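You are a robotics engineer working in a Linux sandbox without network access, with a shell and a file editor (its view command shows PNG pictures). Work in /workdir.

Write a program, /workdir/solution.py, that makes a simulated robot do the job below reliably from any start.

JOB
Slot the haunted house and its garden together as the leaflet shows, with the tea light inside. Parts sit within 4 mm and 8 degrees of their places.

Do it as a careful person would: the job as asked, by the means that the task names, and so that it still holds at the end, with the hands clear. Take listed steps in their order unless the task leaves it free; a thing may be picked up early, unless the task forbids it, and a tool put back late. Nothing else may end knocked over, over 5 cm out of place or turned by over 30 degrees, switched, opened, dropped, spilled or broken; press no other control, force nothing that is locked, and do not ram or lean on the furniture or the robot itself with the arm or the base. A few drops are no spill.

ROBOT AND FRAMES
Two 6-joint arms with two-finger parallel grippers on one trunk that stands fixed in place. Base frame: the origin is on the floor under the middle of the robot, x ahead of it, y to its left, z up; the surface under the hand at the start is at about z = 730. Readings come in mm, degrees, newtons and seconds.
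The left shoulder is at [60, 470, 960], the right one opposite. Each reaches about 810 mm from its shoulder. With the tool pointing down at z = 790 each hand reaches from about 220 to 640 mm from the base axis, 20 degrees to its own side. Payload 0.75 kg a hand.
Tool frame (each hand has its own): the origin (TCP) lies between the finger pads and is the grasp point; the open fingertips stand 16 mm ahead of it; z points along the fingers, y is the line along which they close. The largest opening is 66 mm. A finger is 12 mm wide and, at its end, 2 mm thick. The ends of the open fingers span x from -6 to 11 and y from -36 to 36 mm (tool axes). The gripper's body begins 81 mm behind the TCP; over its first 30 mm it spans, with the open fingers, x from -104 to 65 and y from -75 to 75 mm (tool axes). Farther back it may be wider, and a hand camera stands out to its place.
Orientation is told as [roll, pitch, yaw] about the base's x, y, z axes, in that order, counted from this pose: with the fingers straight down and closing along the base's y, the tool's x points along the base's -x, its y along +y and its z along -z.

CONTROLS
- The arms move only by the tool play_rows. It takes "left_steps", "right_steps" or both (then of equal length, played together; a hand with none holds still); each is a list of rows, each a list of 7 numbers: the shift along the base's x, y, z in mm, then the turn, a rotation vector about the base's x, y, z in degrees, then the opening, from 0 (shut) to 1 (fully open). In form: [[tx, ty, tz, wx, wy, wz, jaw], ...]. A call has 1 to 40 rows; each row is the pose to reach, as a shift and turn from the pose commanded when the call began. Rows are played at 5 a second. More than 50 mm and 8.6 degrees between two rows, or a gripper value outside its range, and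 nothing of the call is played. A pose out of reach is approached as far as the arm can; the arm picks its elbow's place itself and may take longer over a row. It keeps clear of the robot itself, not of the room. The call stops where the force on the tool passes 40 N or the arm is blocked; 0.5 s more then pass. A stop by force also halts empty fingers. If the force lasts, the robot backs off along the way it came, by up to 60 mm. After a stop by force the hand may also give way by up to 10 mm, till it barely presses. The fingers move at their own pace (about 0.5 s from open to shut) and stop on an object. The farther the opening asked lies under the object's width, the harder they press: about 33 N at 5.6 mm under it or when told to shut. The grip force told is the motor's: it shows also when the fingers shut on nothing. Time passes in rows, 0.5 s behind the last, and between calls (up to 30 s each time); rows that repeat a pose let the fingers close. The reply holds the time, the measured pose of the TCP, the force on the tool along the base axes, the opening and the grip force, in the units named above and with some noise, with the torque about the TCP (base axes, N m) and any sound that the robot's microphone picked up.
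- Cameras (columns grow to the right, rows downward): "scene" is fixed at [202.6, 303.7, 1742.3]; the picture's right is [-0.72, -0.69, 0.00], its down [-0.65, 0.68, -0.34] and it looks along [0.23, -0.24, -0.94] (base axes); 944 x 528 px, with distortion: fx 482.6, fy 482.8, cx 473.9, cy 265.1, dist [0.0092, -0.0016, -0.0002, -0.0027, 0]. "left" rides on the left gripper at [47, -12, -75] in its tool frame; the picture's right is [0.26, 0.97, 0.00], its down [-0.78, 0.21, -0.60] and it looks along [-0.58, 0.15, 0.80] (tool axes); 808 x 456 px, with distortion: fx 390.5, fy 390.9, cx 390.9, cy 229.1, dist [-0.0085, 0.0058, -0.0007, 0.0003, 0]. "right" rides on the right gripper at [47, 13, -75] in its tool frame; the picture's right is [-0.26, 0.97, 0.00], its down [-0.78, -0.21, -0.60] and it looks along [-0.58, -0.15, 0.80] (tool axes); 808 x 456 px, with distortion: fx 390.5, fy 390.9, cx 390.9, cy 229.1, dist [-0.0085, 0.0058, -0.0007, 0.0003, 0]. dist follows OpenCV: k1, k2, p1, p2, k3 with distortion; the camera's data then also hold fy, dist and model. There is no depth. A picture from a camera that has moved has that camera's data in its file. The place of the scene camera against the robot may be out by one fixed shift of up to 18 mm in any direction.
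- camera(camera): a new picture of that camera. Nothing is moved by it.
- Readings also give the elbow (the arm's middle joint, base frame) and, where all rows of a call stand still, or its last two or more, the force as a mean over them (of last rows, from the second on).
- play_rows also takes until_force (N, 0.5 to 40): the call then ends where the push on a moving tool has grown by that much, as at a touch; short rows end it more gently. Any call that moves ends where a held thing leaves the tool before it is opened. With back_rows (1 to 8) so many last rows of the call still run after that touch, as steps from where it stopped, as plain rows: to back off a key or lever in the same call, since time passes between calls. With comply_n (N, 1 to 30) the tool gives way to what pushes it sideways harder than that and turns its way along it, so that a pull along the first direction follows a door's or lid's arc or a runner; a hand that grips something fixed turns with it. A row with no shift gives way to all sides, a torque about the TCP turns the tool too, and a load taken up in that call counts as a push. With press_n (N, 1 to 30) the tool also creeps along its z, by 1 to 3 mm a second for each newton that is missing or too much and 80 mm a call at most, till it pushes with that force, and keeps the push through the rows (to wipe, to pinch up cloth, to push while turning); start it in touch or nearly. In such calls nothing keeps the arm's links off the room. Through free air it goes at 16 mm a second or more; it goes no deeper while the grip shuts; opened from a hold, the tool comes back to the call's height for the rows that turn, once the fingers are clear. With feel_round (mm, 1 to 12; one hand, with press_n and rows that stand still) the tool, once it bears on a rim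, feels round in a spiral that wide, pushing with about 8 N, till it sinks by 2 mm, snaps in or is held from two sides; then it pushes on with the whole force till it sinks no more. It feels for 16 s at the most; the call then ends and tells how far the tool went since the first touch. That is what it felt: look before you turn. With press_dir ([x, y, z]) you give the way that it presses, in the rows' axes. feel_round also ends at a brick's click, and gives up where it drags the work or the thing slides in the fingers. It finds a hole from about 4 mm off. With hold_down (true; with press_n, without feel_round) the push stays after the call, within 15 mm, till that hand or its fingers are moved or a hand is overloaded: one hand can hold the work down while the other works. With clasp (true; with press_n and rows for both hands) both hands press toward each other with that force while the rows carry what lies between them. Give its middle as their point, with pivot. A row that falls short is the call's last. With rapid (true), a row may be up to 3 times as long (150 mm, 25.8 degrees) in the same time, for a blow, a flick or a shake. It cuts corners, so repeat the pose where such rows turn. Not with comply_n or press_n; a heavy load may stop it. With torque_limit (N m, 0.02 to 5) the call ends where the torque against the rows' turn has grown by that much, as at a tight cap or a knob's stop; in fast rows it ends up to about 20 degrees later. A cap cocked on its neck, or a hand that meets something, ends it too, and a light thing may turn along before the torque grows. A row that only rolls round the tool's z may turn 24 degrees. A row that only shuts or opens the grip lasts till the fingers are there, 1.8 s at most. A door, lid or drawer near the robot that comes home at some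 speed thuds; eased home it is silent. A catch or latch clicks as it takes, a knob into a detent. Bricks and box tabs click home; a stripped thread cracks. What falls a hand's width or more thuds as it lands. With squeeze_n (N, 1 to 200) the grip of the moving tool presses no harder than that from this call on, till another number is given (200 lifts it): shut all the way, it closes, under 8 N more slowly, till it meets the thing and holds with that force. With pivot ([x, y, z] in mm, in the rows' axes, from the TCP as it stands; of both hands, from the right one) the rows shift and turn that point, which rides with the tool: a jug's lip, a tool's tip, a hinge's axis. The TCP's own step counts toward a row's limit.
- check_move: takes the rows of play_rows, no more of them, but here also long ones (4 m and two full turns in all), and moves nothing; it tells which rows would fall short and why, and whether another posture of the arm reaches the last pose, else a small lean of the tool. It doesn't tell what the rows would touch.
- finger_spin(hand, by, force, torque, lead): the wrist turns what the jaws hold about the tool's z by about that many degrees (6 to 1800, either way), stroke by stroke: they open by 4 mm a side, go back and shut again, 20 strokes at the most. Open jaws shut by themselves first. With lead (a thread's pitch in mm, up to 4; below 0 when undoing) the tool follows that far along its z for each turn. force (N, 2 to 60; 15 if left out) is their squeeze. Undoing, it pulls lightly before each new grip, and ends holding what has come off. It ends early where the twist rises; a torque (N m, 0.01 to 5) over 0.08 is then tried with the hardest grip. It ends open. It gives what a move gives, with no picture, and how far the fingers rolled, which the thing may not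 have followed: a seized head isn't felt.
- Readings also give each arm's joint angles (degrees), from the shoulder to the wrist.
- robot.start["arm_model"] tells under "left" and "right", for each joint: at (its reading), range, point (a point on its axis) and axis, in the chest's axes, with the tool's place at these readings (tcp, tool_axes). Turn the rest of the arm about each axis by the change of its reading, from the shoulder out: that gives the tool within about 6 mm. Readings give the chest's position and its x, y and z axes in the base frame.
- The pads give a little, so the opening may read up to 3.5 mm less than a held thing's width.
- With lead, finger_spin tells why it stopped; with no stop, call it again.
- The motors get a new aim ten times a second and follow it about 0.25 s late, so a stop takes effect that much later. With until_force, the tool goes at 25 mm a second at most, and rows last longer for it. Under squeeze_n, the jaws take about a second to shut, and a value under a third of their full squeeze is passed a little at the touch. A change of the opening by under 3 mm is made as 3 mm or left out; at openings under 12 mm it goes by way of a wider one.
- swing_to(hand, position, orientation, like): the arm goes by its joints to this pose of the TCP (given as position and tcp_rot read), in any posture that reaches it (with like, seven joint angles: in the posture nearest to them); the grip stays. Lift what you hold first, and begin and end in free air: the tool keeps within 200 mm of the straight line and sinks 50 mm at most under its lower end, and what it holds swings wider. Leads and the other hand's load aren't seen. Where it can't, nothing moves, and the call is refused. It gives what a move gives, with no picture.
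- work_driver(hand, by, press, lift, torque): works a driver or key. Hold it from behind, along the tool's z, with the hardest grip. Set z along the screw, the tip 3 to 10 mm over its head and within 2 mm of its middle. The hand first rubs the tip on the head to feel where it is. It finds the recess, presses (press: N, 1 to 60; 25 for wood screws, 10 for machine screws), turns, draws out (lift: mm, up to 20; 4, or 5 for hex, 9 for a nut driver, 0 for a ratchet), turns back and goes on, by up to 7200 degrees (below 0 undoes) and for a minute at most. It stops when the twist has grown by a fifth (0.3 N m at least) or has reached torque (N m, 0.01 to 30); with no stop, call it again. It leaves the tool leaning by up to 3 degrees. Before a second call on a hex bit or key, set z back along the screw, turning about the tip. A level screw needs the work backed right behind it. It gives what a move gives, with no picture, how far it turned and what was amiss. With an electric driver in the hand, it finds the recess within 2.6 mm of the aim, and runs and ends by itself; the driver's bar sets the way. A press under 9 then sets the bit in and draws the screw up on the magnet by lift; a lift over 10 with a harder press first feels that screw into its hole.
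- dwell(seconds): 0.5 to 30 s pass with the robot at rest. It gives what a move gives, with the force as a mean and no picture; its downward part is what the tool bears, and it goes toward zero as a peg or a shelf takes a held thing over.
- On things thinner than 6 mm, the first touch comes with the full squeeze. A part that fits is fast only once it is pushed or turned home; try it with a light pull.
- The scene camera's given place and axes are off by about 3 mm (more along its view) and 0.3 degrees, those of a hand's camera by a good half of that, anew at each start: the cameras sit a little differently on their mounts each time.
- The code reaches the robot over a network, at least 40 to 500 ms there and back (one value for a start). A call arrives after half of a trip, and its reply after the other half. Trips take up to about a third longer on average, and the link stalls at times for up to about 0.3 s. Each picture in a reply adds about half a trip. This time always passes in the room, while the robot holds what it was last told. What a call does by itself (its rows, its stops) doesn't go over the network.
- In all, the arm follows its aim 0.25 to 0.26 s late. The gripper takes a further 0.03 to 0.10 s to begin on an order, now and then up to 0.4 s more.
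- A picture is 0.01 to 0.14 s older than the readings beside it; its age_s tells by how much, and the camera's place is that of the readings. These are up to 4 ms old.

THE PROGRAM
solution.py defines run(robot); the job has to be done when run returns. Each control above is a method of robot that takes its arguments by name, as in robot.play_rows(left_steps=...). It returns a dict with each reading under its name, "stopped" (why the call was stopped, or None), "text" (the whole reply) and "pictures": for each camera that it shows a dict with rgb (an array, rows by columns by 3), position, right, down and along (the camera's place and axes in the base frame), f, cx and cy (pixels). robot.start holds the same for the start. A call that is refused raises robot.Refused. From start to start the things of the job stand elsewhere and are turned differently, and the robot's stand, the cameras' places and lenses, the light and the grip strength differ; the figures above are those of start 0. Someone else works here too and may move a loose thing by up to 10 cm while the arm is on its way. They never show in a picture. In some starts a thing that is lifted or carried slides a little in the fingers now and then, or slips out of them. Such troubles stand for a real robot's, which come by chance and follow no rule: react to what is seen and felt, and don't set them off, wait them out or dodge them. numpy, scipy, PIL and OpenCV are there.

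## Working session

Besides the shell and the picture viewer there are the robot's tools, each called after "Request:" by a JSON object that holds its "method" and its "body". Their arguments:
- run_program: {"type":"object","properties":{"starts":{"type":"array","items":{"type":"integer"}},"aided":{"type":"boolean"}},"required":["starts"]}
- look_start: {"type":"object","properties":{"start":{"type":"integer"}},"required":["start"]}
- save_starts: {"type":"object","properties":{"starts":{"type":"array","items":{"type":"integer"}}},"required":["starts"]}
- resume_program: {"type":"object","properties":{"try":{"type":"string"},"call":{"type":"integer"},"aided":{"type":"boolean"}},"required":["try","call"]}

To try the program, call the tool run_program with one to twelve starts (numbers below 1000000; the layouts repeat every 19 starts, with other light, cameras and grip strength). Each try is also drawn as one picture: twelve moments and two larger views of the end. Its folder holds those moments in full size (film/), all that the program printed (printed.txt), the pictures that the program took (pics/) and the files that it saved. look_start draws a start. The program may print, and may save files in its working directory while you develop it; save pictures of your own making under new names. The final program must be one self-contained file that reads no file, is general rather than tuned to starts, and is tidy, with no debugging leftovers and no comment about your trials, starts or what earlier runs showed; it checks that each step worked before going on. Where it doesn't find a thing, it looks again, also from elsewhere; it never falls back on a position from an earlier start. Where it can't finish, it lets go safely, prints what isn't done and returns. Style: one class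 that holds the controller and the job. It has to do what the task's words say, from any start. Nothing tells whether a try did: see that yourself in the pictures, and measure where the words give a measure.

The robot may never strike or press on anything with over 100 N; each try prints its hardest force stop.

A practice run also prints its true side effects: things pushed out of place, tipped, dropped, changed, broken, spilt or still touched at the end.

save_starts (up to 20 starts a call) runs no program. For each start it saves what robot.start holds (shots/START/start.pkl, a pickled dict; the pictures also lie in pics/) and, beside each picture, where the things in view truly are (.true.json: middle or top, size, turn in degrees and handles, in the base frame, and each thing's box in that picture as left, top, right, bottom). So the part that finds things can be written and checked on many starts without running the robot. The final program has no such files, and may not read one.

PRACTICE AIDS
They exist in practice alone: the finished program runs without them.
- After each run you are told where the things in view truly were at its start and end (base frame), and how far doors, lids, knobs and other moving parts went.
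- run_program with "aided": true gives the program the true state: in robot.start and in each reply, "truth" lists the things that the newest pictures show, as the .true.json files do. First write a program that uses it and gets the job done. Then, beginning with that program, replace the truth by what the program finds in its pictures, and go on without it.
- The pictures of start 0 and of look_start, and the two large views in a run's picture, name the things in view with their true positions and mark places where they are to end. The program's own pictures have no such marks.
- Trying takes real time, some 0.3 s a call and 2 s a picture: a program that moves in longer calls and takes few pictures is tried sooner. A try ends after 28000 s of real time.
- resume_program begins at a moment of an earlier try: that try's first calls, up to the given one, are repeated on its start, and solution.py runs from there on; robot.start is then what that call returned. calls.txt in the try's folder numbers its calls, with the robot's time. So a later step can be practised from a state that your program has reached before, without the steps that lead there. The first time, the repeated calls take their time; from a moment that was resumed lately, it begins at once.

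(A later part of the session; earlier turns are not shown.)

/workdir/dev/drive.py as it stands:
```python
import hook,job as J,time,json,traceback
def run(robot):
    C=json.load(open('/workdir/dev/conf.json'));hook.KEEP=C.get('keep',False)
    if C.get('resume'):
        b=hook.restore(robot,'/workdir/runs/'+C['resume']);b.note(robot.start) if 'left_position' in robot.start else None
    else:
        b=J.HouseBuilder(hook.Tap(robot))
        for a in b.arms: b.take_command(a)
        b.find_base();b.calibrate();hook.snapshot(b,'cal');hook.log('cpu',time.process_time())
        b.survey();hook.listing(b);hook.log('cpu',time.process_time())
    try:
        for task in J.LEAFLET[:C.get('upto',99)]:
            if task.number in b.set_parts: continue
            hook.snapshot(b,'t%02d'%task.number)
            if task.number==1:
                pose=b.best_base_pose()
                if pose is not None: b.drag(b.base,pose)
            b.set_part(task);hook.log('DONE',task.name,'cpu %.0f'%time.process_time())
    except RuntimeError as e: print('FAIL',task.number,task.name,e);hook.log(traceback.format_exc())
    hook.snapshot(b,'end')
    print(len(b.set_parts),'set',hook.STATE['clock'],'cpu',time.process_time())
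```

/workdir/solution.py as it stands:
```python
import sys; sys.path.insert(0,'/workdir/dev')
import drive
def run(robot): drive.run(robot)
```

```bash
cd /workdir; sed -n '/T base/,$p' runs/017_start3/trace.txt | cut -c1-220 | head -330
```

```text
   526 c145  T base [488.4  45.7 749.8   0.    0.  -89.9]
   526 c145  T tea light [317.7  28.3 734.8  -0.    0.   -0.6]
   526 c145  T rack [556.1 347.2 747.8  -0.    0.1   0.1]
   526 c145  T side wall [554.5 281.1 736.4  -0.9   0.2  90. ]
   526 c145  T door wall [619.6 281.  747.5  -1.2   0.   90. ]
   526 c145  T window wall [619.3 407.9 745.8  -1.1   0.5  89.6]
   526 c145  T fence [494.  281.1 746.5  -1.2   0.5  90. ]
   526 c145  T side wall [554.5 408.2 735.5  -1.1  -0.   89.9]
   526 c145  T fence [493.7 408.  746.4  -1.2   0.2  89.8]
   526 c145  T leaflet [660.4  50.1 739.4  -0.5  -0.2  -0. ]
   526 c145  T rack [ 556.7 -256.   750.2   -0.3    0.4    0.2]
   526 c145  T black tree [ 622.1 -188.7  747.3   -0.7   -1.1   90.8]
   526 c145  T brown tree [ 622.7 -304.5  737.6   -0.4   -0.2   90.4]
   526 c145  T gravestone [ 494.8 -170.1  749.3   -1.1   -1.5   90. ]
   526 c145  T bat [ 553.7 -288.9  750.    -0.7   -1.1   90.3]
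   526 c145  T ghost [ 554.3 -189.7  748.9   -0.7   -0.9   90.3]
   526 c145  T pumpkin [ 494.3 -313.5  750.5   -0.5   -0.9   90.5]
   526 c145  T gravestone [ 496.3 -239.6  749.4   -2.8   -2.8   90.2]
   526 c145  T roof [357.2 316.5 737.   -0.3   0.3 -77.1]
   526 c145  T cap [ 352.2 -343.6  746.1    0.4    0.4   32.4]
   526 c145  T tower [ 365.8 -446.   728.3    0.    -0.1  -35.9]
   526 c145  cpu 307.79934681
   526 c145  > set_part tea light
   526 c145   > inspect tea light
   526 c145    > aim_at left tea light
   530 c146     f l 12 miss [-0.6  0.  -1.7] [ 0.11  0.2  -0.02 -0.15 -0.03  0.03] q [62 44 73  0 62 99] F [-2.5, 4.3, 1.7] w 66.1
   530 c147    M15 ok [67] 48/1.00 | tea light 48/1.00 [ 1.4  1.9  2.8 -0.5  0.4  0.5]
   530 c147   PLAN tea light left straight 4.9 tcp [-1.  0. 25.] lean -20
   530 c147   > take left tea light
   530 c147    > grip left tea light
   536 c149     f l 16 miss [ 0.6 -0.8  2.2] [-0.02 -0.03 -0.47  0.22  0.58 -0.11] q [ 67  38  87 -24  49  82] F [0.2, -0.2, 1.6] w 52.0
   536 c150     M16 ok [68] 44/1.00 | tea light 44/1.00 [ 0.4 -0.9  0.5  0.3  0.2  0.4]
   539 c151     f l 11 miss [ 0.4 -0.7  2.3] [-0.06 -0.35  0.19  0.04 -0.28  0.05] q [ 66  42  86 -25  46  84] F [-1.3, 2.0, 1.4] w 52.0
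   545 c153    f l 22 miss [ 0.6 -0.5  0.2] [-0.05  0.13 -0.31  0.13  0.23 -0.52] q [ 66  39  86 -24  49  81] F [-0.6, -0.5, -2.4] w 34.0
   545 c153   > seat left tea light
   549 c154    f l 17 miss [-1.3 -0.3  0.4] [ 0.13 -0.18  0.28 -0.12 -0.05  0.25] q [41 53 61  2 47 -5] F [-3.5, 3.5, 1.7] w 34.0
   549 c154    > aim_at right tea light
   555 c155     f r 21 miss [-0.3 -0.1  0.1] [ 0.   -0.07  0.12  0.04 -0.09 -0.52] q [ 46  35  84  -5  28 -63] F [-3.0, -3.3, 1.2] w 66.1
   555 c157    M17 ok [69, 70] 901/0.92 | tea light 25/0.76 8/0.47 [-0.9  0.8 -1.7  0.3 -0.7  0.1] | base 196/0.90 672/0.95 [-0.4 -0.   0.7 -0.4 -0.1 -0.1]
   555 c157    grip left [ 1.64  0.74  1.2  -0.32 -0.65  0.06]
   555 c157    OFF tea light [-1.03 -0.81 14.42  0.66 -0.88  0.1 ]
   558 c158    f l 7 miss [-1.2  1.1 -1.8] [ 0.01 -0.01  0.32 -0.05 -0.03 -0.15] q [41 55 59  3 48 -6] F [-0.4, -0.5, 2.2] w 34.0
   558 c160    M18 ok [71, 72] 892/0.93 | tea light 26/0.79 17/1.00 [-0.7 -0.   0.5  0.1  0.6  0. ] | base 185/0.92 664/0.94 [-0.1  0.1 -0.1  0.  -0.  -0. ]
   558 c160    grip left [ 1.96  0.72  0.53 -0.38 -0.1   0.07]
   558 c160    OFF tea light [-2.84  0.03  3.27  0.1   0.86 -0.2 ]
   560 c161    f l 7 miss [-1.6 -0.2 -1.6] [ 0.03  0.08  0.12  0.32  0.07 -0.01] q [41 54 59  3 47 -6] F [0.6, 0.0, 4.0] w 34.0
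   560 c163    M19 ok [73, 74] 883/0.94 | tea light 27/0.84 15/0.88 [-0.1 -0.   0.1  0.1  0.3  0.1] | base 184/0.92 657/0.95 [ 0.  -0.2  0.   0.  -0.  -0. ]
   560 c163    grip left [ 1.93  0.63  0.48 -0.52  0.24  0.04]
   560 c163    OFF tea light [-1.49 -0.94  3.29 -0.17  0.56  0.13]
   563 c164    f l 7 miss [-1.8  2.3 -1.2] [-0.05 -0.27  0.7  -0.04 -0.01 -0.57] q [40 54 61  3 46 -7] F [-3.2, 3.3, 6.0] w 34.0
   563 c166    M20 ok [75, 76] 892/0.93 | tea light 24/0.75 15/0.88 [-0.1  0.   0.  -0.   0.   0. ] | base 190/0.92 663/0.94 [ 0.1  0.4 -0.2 -0.  -0.  -0. ]
   563 c166    grip left [ 1.96  0.66  0.42 -0.52  0.26  0.02]
   563 c166    OFF tea light [-3.54  0.53  3.49  0.15  0.45 -0.52]
   565 c167    f l 7 miss [ 1.3 -0.6  1.5] [-0.04  0.13 -0.54 -0.02  0.35 -0.06] q [40 54 59  3 46 -7] F [-1.5, 1.3, 1.5] w 34.0
   565 c169    M21 ok [77, 78] 877/0.92 | tea light 24/0.75 7/0.41 [ 0.3  0.  -0.2  0.  -0.4  0.1] | base 200/0.90 646/0.95 [ 0.1  0.   0.3  0.  -0.   0. ]
   565 c169    grip left [ 1.83  0.7   0.7  -0.55 -0.13 -0.06]
   565 c169    OFF tea light [ 1.67  0.88  5.75  0.07 -0.57  0.03]
   568 c170    f l 7 miss [ 1.7 -1.9  1.7] [ 0.01  0.18 -0.64  0.08  0.1  -0.01] q [41 55 58  3 47 -6] F [-0.7, 1.0, 1.9] w 34.0
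   568 c172    M22 ok [79, 80] 874/0.93 | tea light 26/0.81 12/0.71 [-0.2  0.   0.1  0.   0.2  0.1] | base 193/0.90 643/0.95 [-0.2 -0.2 -0.1 -0.   0.   0. ]
   568 c172    grip left [ 1.88  0.7   0.55 -0.61  0.08 -0.1 ]
   568 c172    OFF tea light [ 2.35 -0.08  6.45  0.   -0.24 -0.01]
   571 c173    f l 7 miss [-2.1  1.  -1.4] [ 0.05 -0.24  0.71  0.02 -0.27 -0.04] q [41 54 60  3 46 -7] F [-1.0, 0.7, 6.0] w 34.0
   571 c175    M23 ok [81, 82] 888/0.94 | tea light 24/0.75 17/1.00 [-0.1 -0.   0.  -0.1  0.2  0. ] | base 184/0.93 663/0.95 [ 0.2  0.1 -0.2  0.1 -0.  -0. ]
   571 c175    grip left [ 1.93  0.67  0.52 -0.56  0.25 -0.14]
   571 c175    OFF tea light [-2.47 -0.49  3.27 -0.13  0.41 -0.09]
   573 c176    f l 7 miss [ 1.9 -0.7  1.6] [ 0.04 -0.1   0.02 -0.46 -0.51  0.25] q [41 54 60  3 46 -6] F [1.7, -2.0, 0.3] w 34.0
   573 c178    M24 ok [83, 84] 879/0.93 | tea light 28/0.88 8/0.47 [ 0.3  0.1 -0.2  0.1 -0.1  0. ] | base 197/0.90 646/0.95 [ 0.2 -0.1  0.3 -0.1 -0.  -0. ]
   573 c178    grip left [ 1.76  0.72  0.82 -0.63  0.11 -0.17]
   573 c178    OFF tea light [ 2.34  1.32  5.85  0.42 -0.76  0.03]
   576 c179    f l 7 miss [ 2.  -2.4  3.2] [ 0.05 -0.08 -0.31  0.02 -0.37  0.07] q [41 54 59  4 46 -7] F [-0.5, 0.6, 1.9] w 34.0
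   576 c181    M25 ok [85, 86] 874/0.93 | tea light 25/0.78 14/0.82 [-0.3 -0.1  0.2 -0.1  0.2  0. ] | base 189/0.89 646/0.95 [-0.3  0.  -0.1 -0.   0.1  0.1]
   576 c181    grip left [ 1.88  0.66  0.57 -0.55  0.3  -0.2 ]
   576 c181    OFF tea light [ 3.   -0.28  7.95 -0.1  -0.57 -0.08]
   578 c182    f l 7 miss [-1.1  0.7 -1.9] [ 0.06  0.14  0.   -0.21  0.23 -0.05] q [41 54 60  3 46 -7] F [2.0, -0.7, 2.3] w 34.0
   578 c184    M26 ok [87, 88] 878/0.93 | tea light 25/0.78 17/1.00 [ 0.  -0.  -0.  -0.1 -0.1  0. ] | base 181/0.91 655/0.94 [ 0.  -0.  -0.2  0.1 -0.  -0. ]
   578 c184    grip left [ 1.91  0.67  0.58 -0.48  0.24 -0.27]
   578 c184    OFF tea light [-1.71 -0.01  2.87 -0.02  0.37 -0.25]
   581 c185    f l 7 miss [ 0.3 -0.3  0.3] [-0.    0.   -0.04  0.02 -0.07 -0.19] q [41 54 60  3 46 -7] F [-2.6, 2.6, 1.3] w 34.0
   581 c187    M27 ok [89, 90] 892/0.93 | tea light 27/0.84 15/0.88 [-0.   0.   0.1  0.   0.   0. ] | base 198/0.90 652/0.94 [ 0.  -0.1  0.2 -0.1 -0.  -0. ]
   581 c187    grip left [ 1.92  0.67  0.51 -0.5   0.24 -0.29]
   581 c187    OFF tea light [ 0.26  0.04  4.79  0.09 -0.16 -0.17]
   584 c188    f l 8 miss [ 1.  -0.9  0.7] [-0.06  0.06 -0.19  0.3  -0.17 -0.04] q [40 55 60  4 46 -7] F [-0.9, 1.2, 2.7] w 34.0
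   584 c190    M28 ok [91, 92] 867/0.94 | tea light 27/0.84 17/1.00 [-0.1 -0.   0.1  0.   0.1  0. ] | base 181/0.91 642/0.95 [ 0.1  0.1 -0.3  0.   0.1  0. ]
   584 c190    grip left [ 1.97  0.62  0.41 -0.55  0.36 -0.31]
   584 c190    OFF tea light [ 1.15 -0.01  0.53 -0.24 -0.2   0.07]
   584 c190   > let_go left
   586 c191    f l 2 miss [ 0.1 -0.1 -0.3] [ 0.01  0.04 -0.   -0.03 -0.07  0.12] q [40 55 60  4 45 -7] F [3.7, -2.9, -0.4] w 34.0
   590 c193    f l 12 miss [-0.5 -0.8 -0.5] [ 0.09  0.02  0.08  0.02 -0.2  -0.03] q [40 50 64  4 46 -7] F [5.6, -4.5, -3.0] w 52.0
   590 c194   M29 ok [93] 758/0.95 | tea light 42/1.00 [-0.2 -1.1 -1.3  0.4  0.   0.2] | base 716/0.95 [ 0.5 -0.6 -1.   0.3  0.2  0.2]
   590 c194   OFF tea light [ 1.12 -0.39  0.02 -0.16 -0.07  0.08]
   590 c194  DONE tea light cpu 313
   590 c194  > drag base
   590 c194   > inspect base
   590 c194    > aim_at left base
   606 c196     f l 14 miss [ 0.3 -0.2  0.5] [ 0.08  0.07 -0.22 -0.21  0.16  0.07] q [ 44  26  70   0  83 -21] F [4.1, -4.0, 0.3] w 66.1
   606 c197    M30 ok [94] 1258/0.97 | base 1210/0.97 [-0.4  0.8  0.9 -0.2 -0.1 -0.1]
   606 c197   > grip left base
   614 c199    f l 28 miss [-0.1 -0.5 -0.4] [ 0.12 -0.    0.13 -0.29 -0.23  0.31] q [  34   43   77  -11   48 -139] F [-4.0, 3.0, 1.7] w 46.1
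   614 c200    M31 ok [95] 466/0.96 | base 451/0.96 [-0.7 -1.3 -1.2  0.1 -0.   0. ]
   617 c201    f l 11 miss [-3.3  2.1 -3.6] [-0.01  0.13  0.44  0.09  0.18  0.15] q [  34   47   79  -12   44 -138] F [-3.4, 2.8, 2.0] w 46.1
   624 c203   f l 26 miss [ 3.5  8.3 -0. ] [-1.08 -0.1   0.13  0.46  0.25  1.47] q [  36   42   89  -14   39 -131] F [8.3, -3.7, -4.0] w 15.5
   624 c203   > let_go left
   625 c204    f l 2 miss [-0.1 -0.  -0.1] [-0.03 -0.04  0.1   0.09 -0.15  0.31] q [  36   42   89  -14   39 -131] F [2.0, -1.9, -1.8] w 15.5
   629 c206    f l 11 miss [ 0.7 -1.4  0.4] [-0.    0.16 -0.42  0.39  0.24 -0.19] q [  36   38   89  -13   43 -132] F [-0.2, 0.1, -3.0] w 46.4
   629 c206   > inspect base
   629 c206    > aim_at left base
   634 c208     f l 11 miss [0.9 1.4 2.5] [-0.17 -0.38  0.24  0.   -0.23 -0.36] q [  40   30   65    0   65 -150] F [0.5, -0.6, -1.9] w 66.1
   634 c209    M32 ok [96] 1179/0.96 | base 1131/0.96 [-4.9 16.3 -0.1 -0.  -0.1  4.7]
   634 c209  > set_part window wall
   634 c209   > inspect window wall
   634 c209    > aim_at left window wall
   638 c210     f l 17 miss [-0.7  1.6 -1.1] [-0.14 -0.05  0.3  -0.13 -0.2   0.2 ] q [  4  25  82 -10  58 -96] F [4.5, -0.2, -0.7] w 66.1
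   638 c211    M33 ok [97] 856/0.80 | window wall 243/0.87 [ 1.5  1.2  1.9  0.5 -1.1  0.4] | rack 180/0.95 [-1.   0.   0.6  0.7  0.   0.1]
   638 c211   PLAN window wall left straight 1.9 tcp [ 7.  0. 99.] lean 25
   638 c211   > take left window wall
   638 c211    > grip left window wall
   650 c214     f l 38 miss [-0.7  1.2  0. ] [-0.08  0.06 -0.16 -0.18  0.37  0.16] q [-4 49 52 25 83 82] F [1.0, 0.4, 1.3] w 18.7
   650 c215     M34 ok [98] 380/0.90 | window wall 137/0.86 [ 1.1  1.1 -0.6 -0.2 -0.2 -0.1] | rack 52/1.00 [-1.1  0.1 -0.7  0.1 -0.  -0.3]
   653 c216     f l 11 miss [-1.   0.3 -2.6] [ 0.05  0.28 -0.08 -0.3   0.18  0.11] q [-3 50 55 25 78 81] F [-0.6, 0.5, 2.4] w 18.7
   659 c218    f l 22 miss [ 0.9  0.6 -0.2] [-0.02  0.11 -0.2  -0.09 -0.08 -0.3 ] q [-3 48 53 25 81 82] F [1.3, 0.5, -3.0] w 2.0
   659 c219    M35 ok [99] 229/0.92 | rack 44/1.00 [ 0.2  1.1  0.3 -0.  -0.1  0.1]
   659 c219   > seat left window wall
   665 c220    f l 23 miss [-1.1  0.2 -1.4] [-0.04  0.17 -0.08  0.21  0.35 -0.32] q [ 33  49  53  22  64 121] F [-0.5, 0.2, 1.1] w 2.0
   665 c220    > aim_at right window wall
   670 c221     f r 18 miss [-1.   0.2 -0.9] [0.03 0.07 0.03 0.15 0.14 0.06] q [ 40  44  73  46  37 -25] F [-4.0, -2.3, 0.7] w 66.1
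   670 c223    M36 ok [100, 101] 1212/0.92 | window wall 69/0.84 311/0.88 [-1.   0.4  3.2 -0.1  0.6 -0.2] | base 357/0.94 416/0.95 [-0.4 -0.3 -0.3 -0.1 -0.  -0.1]
   670 c223    grip left [ 1.42  0.57 -2.83  0.    0.57  0.19]
   670 c223    OFF window wall [-1.29  0.74 22.93 -0.    0.47 -0.34]
   673 c224    f l 7 miss [ 0.9  0.9 -3. ] [-0.18  0.4  -0.14  0.26 -0.01  0.22] q [ 32  49  57  25  60 118] F [4.2, -2.2, 6.2] w 2.0
   673 c226    M37 ok [102, 103] 1164/0.94 | window wall 60/0.87 309/0.90 [ 2.   1.1  0.1  0.7 -1.3  0.1] | base 363/0.97 370/0.94 [-0.  -0.1 -0.  -0.   0.   0. ]
   673 c226    grip left [ 1.57  0.49 -2.89 -0.61 -0.72 -0.22]
   673 c226    OFF window wall [ 3.34 -0.27  9.3   1.06  0.98  0.57]
   676 c227    f l 7 miss [-0.9 -0.4 -1.5] [ 0.06 -0.01  0.34  0.15 -0.3  -0.34] q [ 32  47  60  26  58 116] F [-1.1, -0.4, 0.9] w 2.0
   676 c229    M38 ok [104, 105] 1156/0.92 | window wall 72/0.89 303/0.88 [ 0.1 -0.9  0.  -0.6 -0.1 -0.1] | base 349/0.96 372/0.91 [ 0.1 -0.1  0.1  0.  -0.   0. ]
   676 c229    grip left [ 1.53  0.56 -2.91 -0.11 -0.77  0.15]
   676 c229    OFF window wall [ 0.14 -1.13 10.45 -0.73  2.13 -0.32]
   678 c230    f l 8 miss [1.2 0.4 2.7] [-0.11 -0.17 -0.15  0.04  0.11  0.22] q [ 32  48  59  27  58 116] F [-0.1, 0.0, 5.4] w 2.0
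   678 c232    M39 ok [106, 107] 1159/0.92 | window wall 65/0.81 306/0.89 [ 0.1  0.1  0.1  0.1 -0.1  0.1] | base 347/0.96 381/0.91 [-0.2  0.   0.   0.   0.   0. ]
   678 c232    grip left [ 1.57  0.55 -2.96 -0.16 -0.83  0.05]
   678 c232    OFF window wall [ 0.22 -1.92 10.04 -0.06  2.33  0.37]
   681 c233    f l 7 miss [-1.  -0.5  0.1] [ 0.13 -0.2   0.34 -0.12 -0.25  0.1 ] q [ 32  47  59  26  58 116] F [0.2, -0.8, 1.3] w 2.0
   681 c235    M40 ok [108, 109] 1163/0.92 | window wall 70/0.85 308/0.88 [ 0.2 -0.2 -0.4 -0.2 -0.2 -0.1] | base 350/0.96 375/0.93 [-0.2 -0.1 -0.2 -0.   0.1 -0. ]
   681 c235    grip left [ 1.51  0.61 -2.53 -0.03 -1.03  0.19]
   681 c235    OFF window wall [ 0.65 -0.12 11.53 -0.34  1.93 -0.02]
   688 c236    f l 30 miss [-0.2 -0.2  2.1] [-0.03 -0.09 -0.2   0.12  0.35  0.3 ] q [ 32  48  59  27  58 116] F [-2.1, 1.6, -1.5] w 2.0
   688 c238    M41 ok [110, 111] 1145/0.92 | window wall 67/0.83 309/0.90 [-0.2  0.   0.4  0.   0.1  0. ] | base 352/0.96 357/0.92 [ 0.3  0.1  0.2  0.  -0.1  0.1]
   688 c238    grip left [ 1.6   0.54 -2.92 -0.06 -0.88  0.15]
   688 c238    OFF window wall [-0.02 -0.28  9.16  0.22  2.35  0.19]
   696 c239    f l 30 miss [0.9 0.2 3. ] [-0.07 -0.26 -0.02  0.02  0.    0.06] q [ 32  48  59  27  58 116] F [-2.6, 2.0, 1.6] w 2.0
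   696 c241    M42 ok [112, 113] 1158/0.92 | window wall 71/0.87 305/0.89 [ 0.1 -0.1 -0.  -0.1 -0.1 -0. ] | base 345/0.96 377/0.91 [ 0.1 -0.   0.   0.  -0.  -0. ]
   696 c241    grip left [ 1.61  0.56 -2.91  0.02 -0.94  0.2 ]
   696 c241    OFF window wall [ 0.28 -1.95 10.13 -0.34  2.3   0.12]
   699 c242    f l 7 miss [-0.1  0.7 -0.8] [-0.02 -0.2   0.53  0.01 -0.48 -0.16] q [ 32  47  59  27  58 116] F [0.8, -0.4, 1.6] w 2.0
   699 c244    M43 ok [114, 115] 1160/0.92 | window wall 69/0.84 306/0.88 [ 0.   0.1 -0.1  0.   0.1  0. ] | base 343/0.96 382/0.92 [-0.2 -0.2 -0.1 -0.  -0.   0. ]
   699 c244    grip left [ 1.45  0.59 -2.92  0.01 -0.87  0.17]
   699 c244    OFF window wall [ 1.   -1.26 11.12 -0.28  2.26  0.15]
   702 c245    f l 7 miss [-1.2  0.8 -3.5] [ 0.01 -0.12  0.92  0.18 -0.75 -0.48] q [ 32  48  60  27  58 116] F [2.1, -2.0, 1.4] w 2.0
   702 c247    M44 ok [116, 117] 1152/0.93 | window wall 73/0.86 305/0.91 [ 0.  -0.3 -0.  -0.2 -0.1 -0.1] | base 355/0.96 358/0.93 [ 0.   0.1 -0.   0.   0.   0. ]
   702 c247    grip left [ 1.55  0.59 -2.86  0.14 -0.94  0.29]
   702 c247    OFF window wall [ 1.52  0.16  8.62 -0.29  2.07 -0.12]
   706 c248    f l 14 miss [ 0.5 -0.2  1.1] [-0.02 -0.14  0.08  0.06 -0.17 -0.27] q [ 33  50  56  24  59 118] F [1.3, 0.5, 6.8] w 2.0
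   706 c250    M45 ok [118, 119] 1058/0.92 | window wall 64/0.90 256/0.89 [ 0.2  1.  -0.   0.7 -0.1 -0.1] | base 347/0.96 331/0.90 [-0.2 -0.  -0.   0.   0.  -0. ]
   706 c250    grip left [ 1.57  0.52 -2.83 -0.5  -1.06  0.07]
   706 c250    OFF window wall [-0.22 -0.47 -0.13  0.38 -0.03 -0.19]
   706 c250   > let_go left
   707 c251    f l 2 miss [-0.5 -0.1 -0.2] [-0.   -0.06  0.19  0.18 -0.09 -0.04] q [ 33  50  56  24  60 118] F [-2.9, 1.1, 0.1] w 2.0
   712 c253    f l 12 miss [-1.3  0.6 -2.4] [ 0.02 -0.09  0.62  0.06 -0.35 -0.17] q [ 32  46  59  24  61 118] F [4.7, -3.0, -1.8] w 18.9
   712 c254   M46 ok [120] 650/0.90 | window wall 280/0.90 [-1.3  0.2 -0.5 -0.5 -0.2  0.2] | base 325/0.90 [ 1.4 -0.1 -0.7  0.1  0.4  0.2]
   712 c254   OFF window wall [-0.37 -0.34 -0.17 -0.07  0.14 -0.19]
   712 c254  DONE window wall cpu 332
   712 c254  > set_part door wall
   712 c254   > inspect door wall
   712 c254    > aim_at left door wall
   716 c256     f l 11 miss [ 0.8 -0.3 -0.5] [-0.06  0.13 -0.09  0.16 -0.17  0.19] q [23 34 72  0 57 90] F [5.5, -3.4, -1.4] w 65.7
   716 c257    M47 ok [121] 550/0.89 | door wall 279/0.88 [ 0.5 -0.9  1.   0.9  0.1  0.1] | rack 192/0.96 [ 1.5 -0.3  0.3 -0.8  0.3 -0. ]
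   716 c257   PLAN door wall left straight 1.6 tcp [  5.   0. 101.] lean 15
   716 c257   > take left door wall
   716 c257    > grip left door wall
   722 c259     f l 12 miss [ 0.6  2.2 -0.4] [-0.14 -0.26  0.53 -0.26 -0.47  0.12] q [ 12  52  44  15  82 101] F [0.9, 0.0, 1.5] w 19.4
   722 c260     M48 ok [122] 454/0.88 | door wall 149/0.77 [ 0.1  1.1 -0.9 -0.1 -0.1  0.1] | rack 77/1.00 [-1.   0.  -1.  -0.   0.1  0. ]
   726 c261     f l 11 miss [ 0.7 -0.4  1.1] [ 0.02  0.2  -0.59  0.    0.38  0.07] q [ 13  54  46  15  78 100] F [0.4, 0.0, 1.5] w 19.4
   732 c263    f l 22 miss [-0.3 -0.4  0.7] [ 0.04  0.09 -0.32  0.03  0.37 -0.15] q [ 13  52  42  15  82 101] F [2.3, 0.5, -3.0] w 2.2
   732 c264    M49 ok [123] 283/0.98 | rack 79/1.00 [-0.2  0.2  1.9  0.6 -0.2  0.1]
   732 c264   > seat left door wall
   732 c264    > park right
   737 c265     f r 18 miss [ 1.2 -0.8  0.6] [-0.29  0.1  -0.21  0.07  0.09 -0.4 ] q [ 25 -11 106   0  85  25] F [2.7, 1.3, 0.7] w 66.1
   742 c266    f l 20 miss [-1.  -1.9  0.8] [ 0.12  0.01 -0.13  0.3   0.03 -0.08] q [ 41  41  64  12  64 132] F [-0.5, -1.1, 1.6] w 2.2
   742 c266    > aim_at right door wall
   749 c268     f r 29 miss [-0.   0.2 -1.3] [ 0.02  0.2  -0.03 -0.13 -0.01  0.3 ] q [ 80  51  71 -70  78  -2] F [-0.9, -4.6, 1.6] w 66.1
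   749 c270    M50 ok [124, 125] 1701/0.93 | door wall 56/0.90 281/0.85 [ 1.1  0.2  0.5 -0.2 -0.1 -0.4] | base 239/0.89 851/0.96 [-1.  -0.2  0.7 -0.1 -0.4 -0.2]
   749 c270    grip left [-0.78  0.52 -0.75  0.07 -0.08  0.41]
   749 c270    OFF door wall [-1.51  2.21 20.93 -0.03 -0.44 -0.35]
   752 c271    f l 7 miss [ 0.   0.6 -3.7] [-0.05  0.26  0.26  0.06 -0.4  -0.25] q [ 40  40  69  15  59 129] F [2.0, -2.6, 2.1] w 2.2
   752 c273    M51 ok [126, 127] 1604/0.93 | door wall 56/0.89 260/0.82 [-0.  -0.1 -0.1 -0.   0.  -0.1] | base 212/0.91 789/0.97 [-0.   0.3 -0.2  0.  -0.  -0. ]
   752 c273    grip left [-0.85  0.52 -0.64  0.09 -0.05  0.48]
   752 c273    OFF door wall [ 1.26 -0.63  8.23 -0.04  2.07 -0.18]
   756 c274    f l 14 miss [ 0.1 -0.3  1. ] [ 0.04 -0.1   0.01 -0.08 -0.06 -0.16] q [ 41  43  66  12  60 131] F [1.1, 0.5, 6.2] w 2.2
   756 c276    M52 ok [128, 129] 1521/0.94 | door wall 53/0.87 240/0.91 [ 0.   0.7  0.1  0.5 -0.1 -0.3] | base 192/0.89 766/0.96 [ 0.2  0.1  0.2 -0.   0.   0. ]
   756 c276    grip left [-0.75  0.45 -0.68 -0.44 -0.11  0.62]
   756 c276    OFF door wall [-0.24 -0.71 -0.13  0.16 -0.06 -0.5 ]
   756 c276   > let_go left
   758 c277    f l 2 miss [-0.9  0.   1.4] [-0.01 -0.2   0.1   0.19  0.17 -0.04] q [ 41  43  66  12  61 131] F [1.6, -0.5, -0.4] w 2.2
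   762 c279    f l 12 miss [-0.9  1.8 -2.7] [-0.06  0.1   0.27 -0.09  0.12 -0.34] q [ 40  40  67  12  64 130] F [0.2, -0.5, -2.6] w 19.3
   762 c280   M53 ok [130] 1129/0.93 | door wall 257/0.92 [ 3.8  0.5  1.2 -0.3 -0.3  1. ] | base 776/0.94 [-3.1 -1.6  2.   0.4  0.5  0.4]
   762 c280   OFF door wall [ 0.35 -1.86 -1.02  0.2   0.15  0.07]
   762 c280  DONE door wall cpu 336
   762 c280  > set_part side wall
   762 c280   > inspect side wall
   762 c280    > aim_at left side wall
   768 c282     f l 18 miss [-0.1  0.2 -1.1] [-0.06  0.11  0.03  0.1  -0.05 -0.07] q [  8  43  64   0  73 145] F [1.1, 0.0, 1.5] w 66.1
   768 c283    M54 ok [131] 547/0.90 | side wall 192/0.95 [ 0.1  1.5  0.4  0.8 -0.   0.2] | rack 57/0.95 [-0.5 -0.4  0.5 -0.   0.1  0. ]
   768 c283   PLAN side wall left straight 2.3 tcp [10.  0. 64.] lean -10
   768 c283   > take left side wall
   768 c283    > grip left side wall
   775 c285     f l 12 miss [-0.2 -0.  -1. ] [-0.01  0.03  0.13  0.03 -0.19  0.18] q [ 10  38  79 -11  66 105] F [6.3, -0.7, -1.3] w 18.7
   775 c286     M55 ok [132] 222/0.80 | side wall 90/0.69 [ 0.8 -0.4 -1.5 -0.2  0.3 -0.1] | rack 40/0.98 [ 0.5 -0.3 -1.9 -0.3  0.4 -0.1]
   778 c287     f l 11 miss [ 0.2 -0.5  0.9] [-0.   -0.04 -0.16  0.18  0.2  -0.09] q [  9  40  80 -10  62 105] F [-0.8, 0.1, 0.7] w 18.7
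   784 c289    f l 22 miss [ 1.3 -0.6  0. ] [-0.01  0.17 -0.35  0.18  0.06 -0.36] q [  9  38  79 -10  65 104] F [0.9, -0.7, -3.7] w 2.0
   784 c290    M56 ok [133] 132/0.92 | rack 45/0.96 [-0.4  0.8 -0.2  0.   0.3 -0. ]
   784 c290   > seat left side wall
   784 c290    > park right
   791 c292     f r 24 miss [-0.8 -0.   0.1] [ 0.04 -0.08  0.06  0.04  0.12  0.04] q [ 26 -11 106   0  85  26] F [2.9, 1.9, 0.9] w 66.1
   791 c292    ! seat the left arm finds no free way
   791 c292   ! set_part the left arm finds no free way
   791 c292  Traceback (most recent call last):
  File "/workdir/dev/drive.py", line 18, in run
    b.set_part(task);hook.log('DONE',task.name,'cpu %.0f'%time.process_time())
    ~~~~~~~~~~^^^^^^
  File "/workdir/dev/hook.py", line 33, in g
    try: r=f(s,*a,**k)
           ~^^^^^^^^^^
  File "/workdir/dev/job.py", line 1854, in set_part
    self.advance(part, task)
    ~~~~~~~~~~~~^^^^^^^^^^^^
  File "/workdir/dev/job.py", line 1845, in advance
    self.seat(plan.arm, task if plan.way == "straight" else plan.task)
    ~~~~~~~~~^^^^^^^^^^^^^^^^^^^^^^^^^^^^^^^^^^^^^^^^^^^^^^^^^^^^^^^^^
  File "/workdir/dev/hook.py", line 33, in g
    try: r=f(s,*a,**k)
           ~^^^^^^^^^^
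  File "/workdir/dev/job.py", line 1787, in seat
    self.travel(arm, joints_for(arm.side, hover @ inverse(self.in_hand(arm))))
    ~~~~~~~~~~~^^^^^^^^^^^^^^^^^^^^^^^^^^^^^^^^^^^^^^^^^^^^^^^^^^^^^^^^^^^^^^^
  File "/workdir/dev/job.py", line 1146, in travel
    raise RuntimeError(f"the {arm.side} arm finds no free way")
RuntimeError: the left arm finds no free way
```

View /workdir/runs/017_start3/film.png

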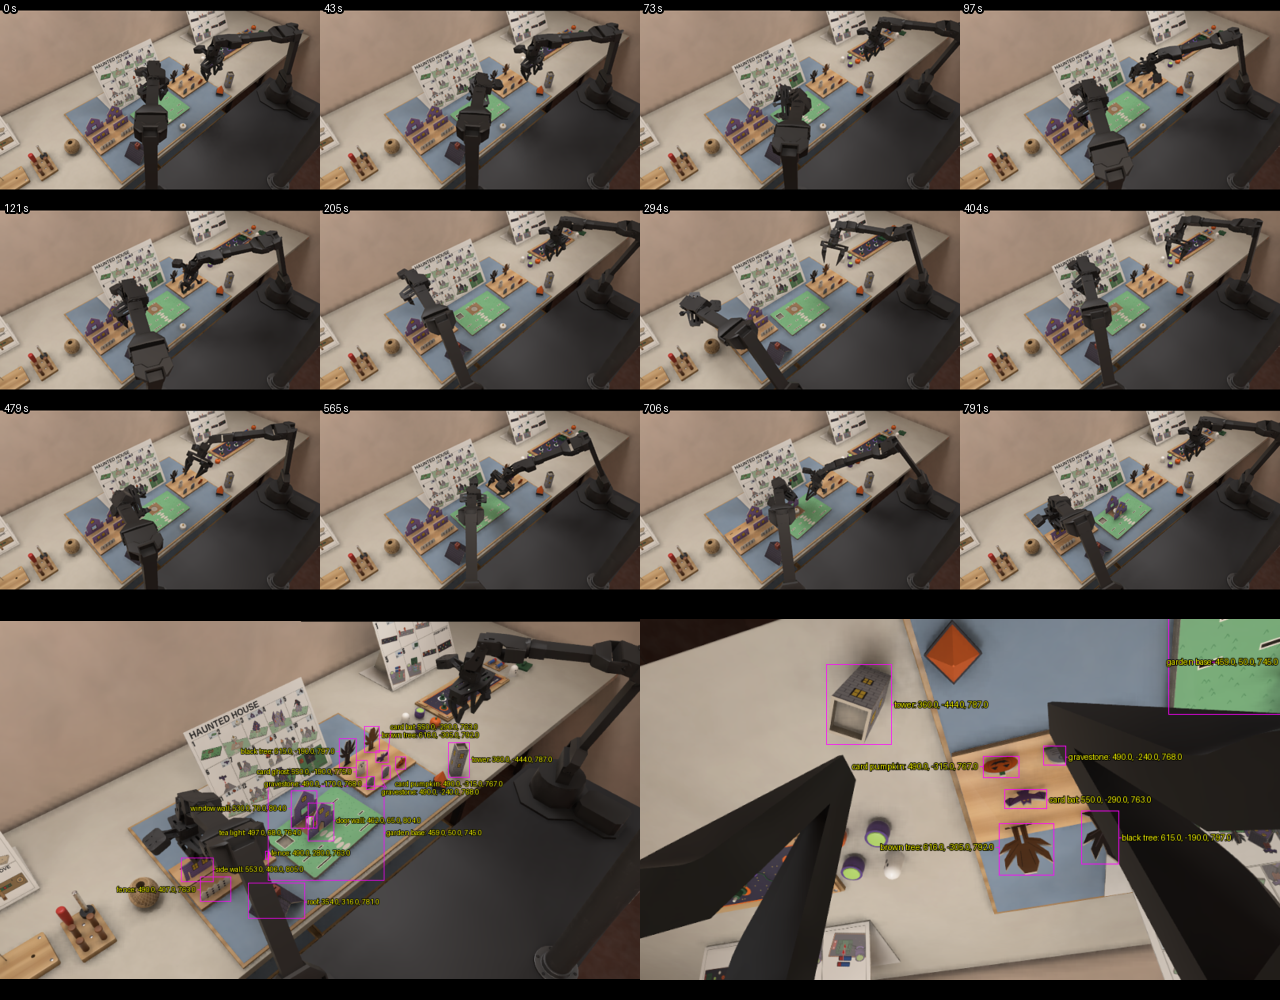

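```bash
cd /workdir; sed -n '158,166p' runs/017_start3/calls.txt | cut -c1-600; ls runs/017_start3 | head -20; tail -12 runs/017_start1/trace.txt | cut -c1-200; grep -n "c6[0-3]" runs/017_start1/trace.txt | cut -c1-200; head -c 2500 runs/014_start3/printed.txt
```

```text
158 557.5 s play_rows
159 557.5 s camera
160 557.7 s camera
161 560.1 s play_rows
162 560.2 s camera
163 560.3 s camera
164 562.8 s play_rows
165 562.9 s camera
166 563.0 s camera
calls.txt
film
film.png
ov
pics
printed.txt
snap
solution.py
trace.txt
view001.pkl
view002.pkl
view003.pkl
view004.pkl
view005.pkl
view006.pkl
view007.pkl
view008.pkl
view009.pkl
view010.pkl
view011.pkl
    self.follow(arm, path)
    ~~~~~~~~~~~^^^^^^^^^^^
  File "/workdir/dev/hook.py", line 33, in g
    try: r=f(s,*a,**k)
           ~^^^^^^^^^^
  File "/workdir/dev/job.py", line 1050, in follow
    self.send(arm, tool_pose(arm.side, read - self.lag_of(arm, read, np.array(ways))))
    ~~~~~~~~~^^^^^^^^^^^^^^^^^^^^^^^^^^^^^^^^^^^^^^^^^^^^^^^^^^^^^^^^^^^^^^^^^^^^^^^^^
  File "/workdir/dev/job.py", line 1038, in send
    raise RuntimeError(f"the {arm.side} arm stopped: {reply['stopped'] or reply[short[0]]}")
RuntimeError: the right arm stopped: row 15 (row 15: the arm would meet the robot's body; short by 5.0 mm and 0.0 degrees)

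88:   272 c60    f r 10 miss [0.6 1.1 0.3] [ 0.02  0.16 -0.27  0.06  0.05 -0.24] q [ 45   6 103 -12  68  45] F [-2.7, -2.8, -0.6] w 65.9
89:   272 c61    R rack [25, 26] 0.79 [ 495.  -262.2  752.3   -0.     0.1   -0.6]
90:   272 c61    R bat [25, 26] 0.87 [ 492.2 -296.5  752.     0.1   -0.1   89.5]
91:   272 c61    R black tree [25, 26] 0.93 [ 559.7 -197.1  751.6   -0.4   -0.5   89.7]
92:   272 c61    R brown tree [25, 26] 0.92 [ 558.5 -312.4  741.8    0.4    0.5   89.1]
93:   272 c61    R gravestone [25, 26] 0.86 [ 433.6 -176.   752.3   -0.2   -0.2   89.2]
94:   272 c61    R pumpkin [25, 26] 0.71 [ 431.9 -320.9  752.3    0.3    0.2   89.5]
95:   272 c61    R ghost [25, 26] 0.90 [ 493.1 -196.4  751.8    0.4    0.2   89.3]
96:   272 c61    R gravestone [25, 26] 0.82 [ 433.5 -245.8  752.2   -0.9   -1.    89.6]
97:   272 c61   R cap [24] 0.78 [ 283.2 -252.   747.9    2.8   -1.1  -37.8]
98:   272 c61   R tower [26] 0.97 [ 355.1 -283.6  739.6   -0.3   -0.2    9.5]
99:   272 c61  T base [430.5  38.9 751.9  -0.   -0.  -90.6]
100:   272 c61  T leaflet [603.4  39.  744.6  -0.7  -0.7  -0.9]
101:   272 c61  T tea light [279.5 -15.6 736.7   0.1  -0.2   0.9]
102:   272 c61  T rack [501.2 338.6 751.9  -0.2  -0.1  -0.6]
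103:   272 c61  T door wall [563.7 272.2 752.   -0.5  -0.5  89.8]
104:   272 c61  T side wall [498.3 273.  742.   -0.4  -0.4  89.4]
105:   272 c61  T window wall [564.2 399.  751.9  -0.3   0.2  89.1]
106:   272 c61  T fence [439.4 400.7 751.6  -0.4  -0.   89.3]
107:   272 c61  T side wall [499.4 399.7 741.8  -0.3  -0.1  89.3]
108:   272 c61  T fence [438.  273.5 751.9  -0.4  -0.2  89.3]
109:   272 c61  T roof [310.8 289.8 745.9  -0.4  -1.4 -64.1]
110:   272 c61  T rack [ 495.  -262.2  752.3   -0.     0.1   -0.6]
111:   272 c61  T black tree [ 559.7 -197.1  751.6   -0.4   -0.5   89.7]
112:   272 c61  T brown tree [ 558.5 -312.4  741.8    0.4    0.5   89.1]
113:   272 c61  T ghost [ 493.1 -196.4  751.8    0.4    0.2   89.3]
114:   272 c61  T bat [ 492.2 -296.5  752.     0.1   -0.1   89.5]
115:   272 c61  T gravestone [ 433.6 -176.   752.3   -0.2   -0.2   89.2]
116:   272 c61  T pumpkin [ 431.9 -320.9  752.3    0.3    0.2   89.5]
117:   272 c61  T gravestone [ 433.5 -245.8  752.2   -0.9   -1.    89.6]
118:   272 c61  T cap [ 283.2 -252.   747.9    2.8   -1.1  -37.8]
119:   272 c61  T tower [ 355.1 -283.6  739.6   -0.3   -0.2    9.5]
120:   272 c61  cpu 179.947326636
121:   272 c61  > set_part tea light
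122:   272 c61   > inspect tea light
123:   272 c61    > aim_at right tea light
124:   282 c62     ODD play_rows {'right hand out of reach, approached as far as the arm can': "row 15 (row 15: the arm would meet the robot's body; short by 5.0 mm and 0.0 degrees)"}
125:   282 c63     ! aim_at the right arm stopped: row 15 (row 15: the arm would meet the robot's body; short by 5.0 mm and 0.0 degrees)
126:   282 c63    ! inspect the right arm stopped: row 15 (row 15: the arm would meet the robot's body; short by 5.0 mm and 0.0 degrees)
127:   282 c63   ! set_part the right arm stopped: row 15 (row 15: the arm would meet the robot's body; short by 5.0 mm and 0.0 degrees)
128:   282 c63  Traceback (most recent call last):
jt left [ 35.4  36.7   0.   76.3  19.5  56.7 -63.9] [35.4, 36.7, 0.0, 76.3, 19.3, 58.2, -63.8] None []
jt right [ 22.   25.1   0.   89.9   0.   65.  -68. ] [22.1, 24.9, 0.0, 89.2, 0.2, 66.4, -68.2] None []
```

```bash
cd /workdir; cat runs/014_start3/solution.py; ls runs/014_start3; cat dev/fric.py; ls -la dev/*.py | awk '{print $6,$7,$8,$9}' | sort | head -50; ls exp* 2>/dev/null
```

```text
import sys; sys.path.insert(0,'/workdir/dev')
from ctl import *
import pickle
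def run(robot):
  c=C(robot);out=[]
  try:
    for h in c.cmd: c.cmd[h][1]=R0
    c.joints_to('left',np.array([470,110,860.]),Rx(-20)@Rz(-90)@R0)
    c.joints_to('right',np.array([480,-300,880.]),Rz(90)@R0)
    q={h:ik(h,*c.cmd[h]) for h in c.cmd}
    def step(d,hold=0):
        k={}
        for h in q:
            q[h]=q[h]+d*np.array([1,1,0,1,1,1,1]);a,b,_,_=fk(h,q[h]);p0,Rc=c.cmd[h]
            k[h+'_steps']=[[float(v) for v in(*(a-p0),*Rot.from_matrix(b@Rc.T).as_rotvec(degrees=True),1)]]*(1+hold);c.cmd[h]=[a,b]
        o=robot.play_rows(**k);out.append(({h:q[h].copy() for h in q},{k:v for k,v in o.items() if k!='pictures'}))
    sg=np.array([1,-1,0,1,1,-1,1])
    for i in range(24): step(.12*sg)
    for i in range(4): step(0*sg,8)
    for i in range(30): step(-.12*sg)
    for i in range(4): step(0*sg,8)
    for i in range(30): step(.12*sg)
    for d in(-1,-1,0,0,1,1,1,0,0,-1,-1,-1,0,0,.5,.5,.5,.5,.5,0,0): step(d*1.2*sg)
  finally: pickle.dump(out,open('log.pkl','wb'))
calls.txt
film
film.png
log.pkl
pics
printed.txt
solution.py
import sys,pickle; sys.path.insert(0,'/workdir/dev')
from ctl import *
K=[0,1,3,4,5,6]
def grav(h,q):
    p,R,e,w=fk(h,q);g=SG[h];a=Rz(g*q[0]);pitch=a[:,1];f=(w-e)/LF
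    ax5=f*g;ax6=(a@Ry(q[1]+q[3])@Rz(g*q[4]))[:,1];ax7=R[:,2]*g
    m=[(0.8,(SH[h]+e)/2+0.15*(e-SH[h])),(0.75,e+0.55*(w-e)),(0.75,w+R@[-20,0,95])]
    def tq(ax,o,ms): return sum(np.cross(c-o,[0,0,-9.81*k])@ax for k,c in ms)/1000
    return np.array([0,tq(pitch,SH[h],m),tq(pitch,e,m[1:]),tq(ax5,w,m[2:]),tq(ax6,w,m[2:]),tq(ax7,w,m[2:])])
if __name__=='__main__':
  for s in (3,22,1):
    L=pickle.load(open(f'runs/008_start{s}/log.pkl','rb'))
    for h in('left','right'):
        R=[r for r in L['recs'] if r['h']==h]
        qc=np.array([ik(h,r['cp'],r['cR']) for r in R]);qm=np.array([ik(h,r['o'][h+'_position'],rpy(r['o'][h+'_tcp_rot'])) for r in R])
        T=np.array([grav(h,q) for q in qm])[1:];e=(qm-qc)[1:,K];d=np.diff(qc,axis=0)[:,K];dm=np.diff(qm,axis=0)[:,K]
        out=[]
        for j in range(6):
            k=np.abs(d[:,j])>1.6;sg=np.sign(d[k,j]);A=np.c_[np.ones(k.sum()),T[k,j],-sg,-sg*np.abs(T[k,j])]
            x=np.linalg.lstsq(A,e[k,j],rcond=1e-6)[0];out.append(f'q{j+1} {x} sd{np.std(A@x-e[k,j]):.2f}')
        print(s,h,' '.join(out))
        if s==3 and h=='left':
            for a,b,c in list(zip(e,np.sign(d),T))[:27]: print(a,b,c)
Dec 24 23:15 dev/util.py
Dec 24 23:17 dev/kin.py
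Dec 24 23:28 dev/meas.py
Dec 24 23:32 dev/cal0.py
Dec 24 23:33 dev/eng0.py
Dec 24 23:35 dev/fric.py
Dec 24 23:41 dev/cal1.py
Dec 24 23:47 dev/carve.py
Dec 24 23:54 dev/ctl.py
Dec 25 00:02 dev/showlog.py
Dec 25 00:12 dev/plot.py
Dec 25 00:24 dev/build.py
Dec 25 00:24 dev/dbg.py
Dec 25 00:24 dev/solidfit.py
Dec 25 00:25 dev/cardfit.py
Dec 25 00:26 dev/sf2.py
Dec 25 00:32 dev/sf3.py
Dec 25 00:33 dev/sf4.py
Dec 25 00:33 dev/sf5.py
Dec 25 00:33 dev/sf6.py
Dec 25 00:51 dev/mont.py
Dec 25 00:51 dev/off.py
Dec 25 00:51 dev/ov.py
Dec 25 00:57 dev/gfit.py
Dec 25 00:57 dev/gov.py
Dec 25 01:03 dev/tight.py
Dec 25 01:47 dev/drive.py
Dec 25 01:47 dev/hook.py
Dec 25 01:47 dev/planoff.py
Dec 25 01:49 dev/job.py
```

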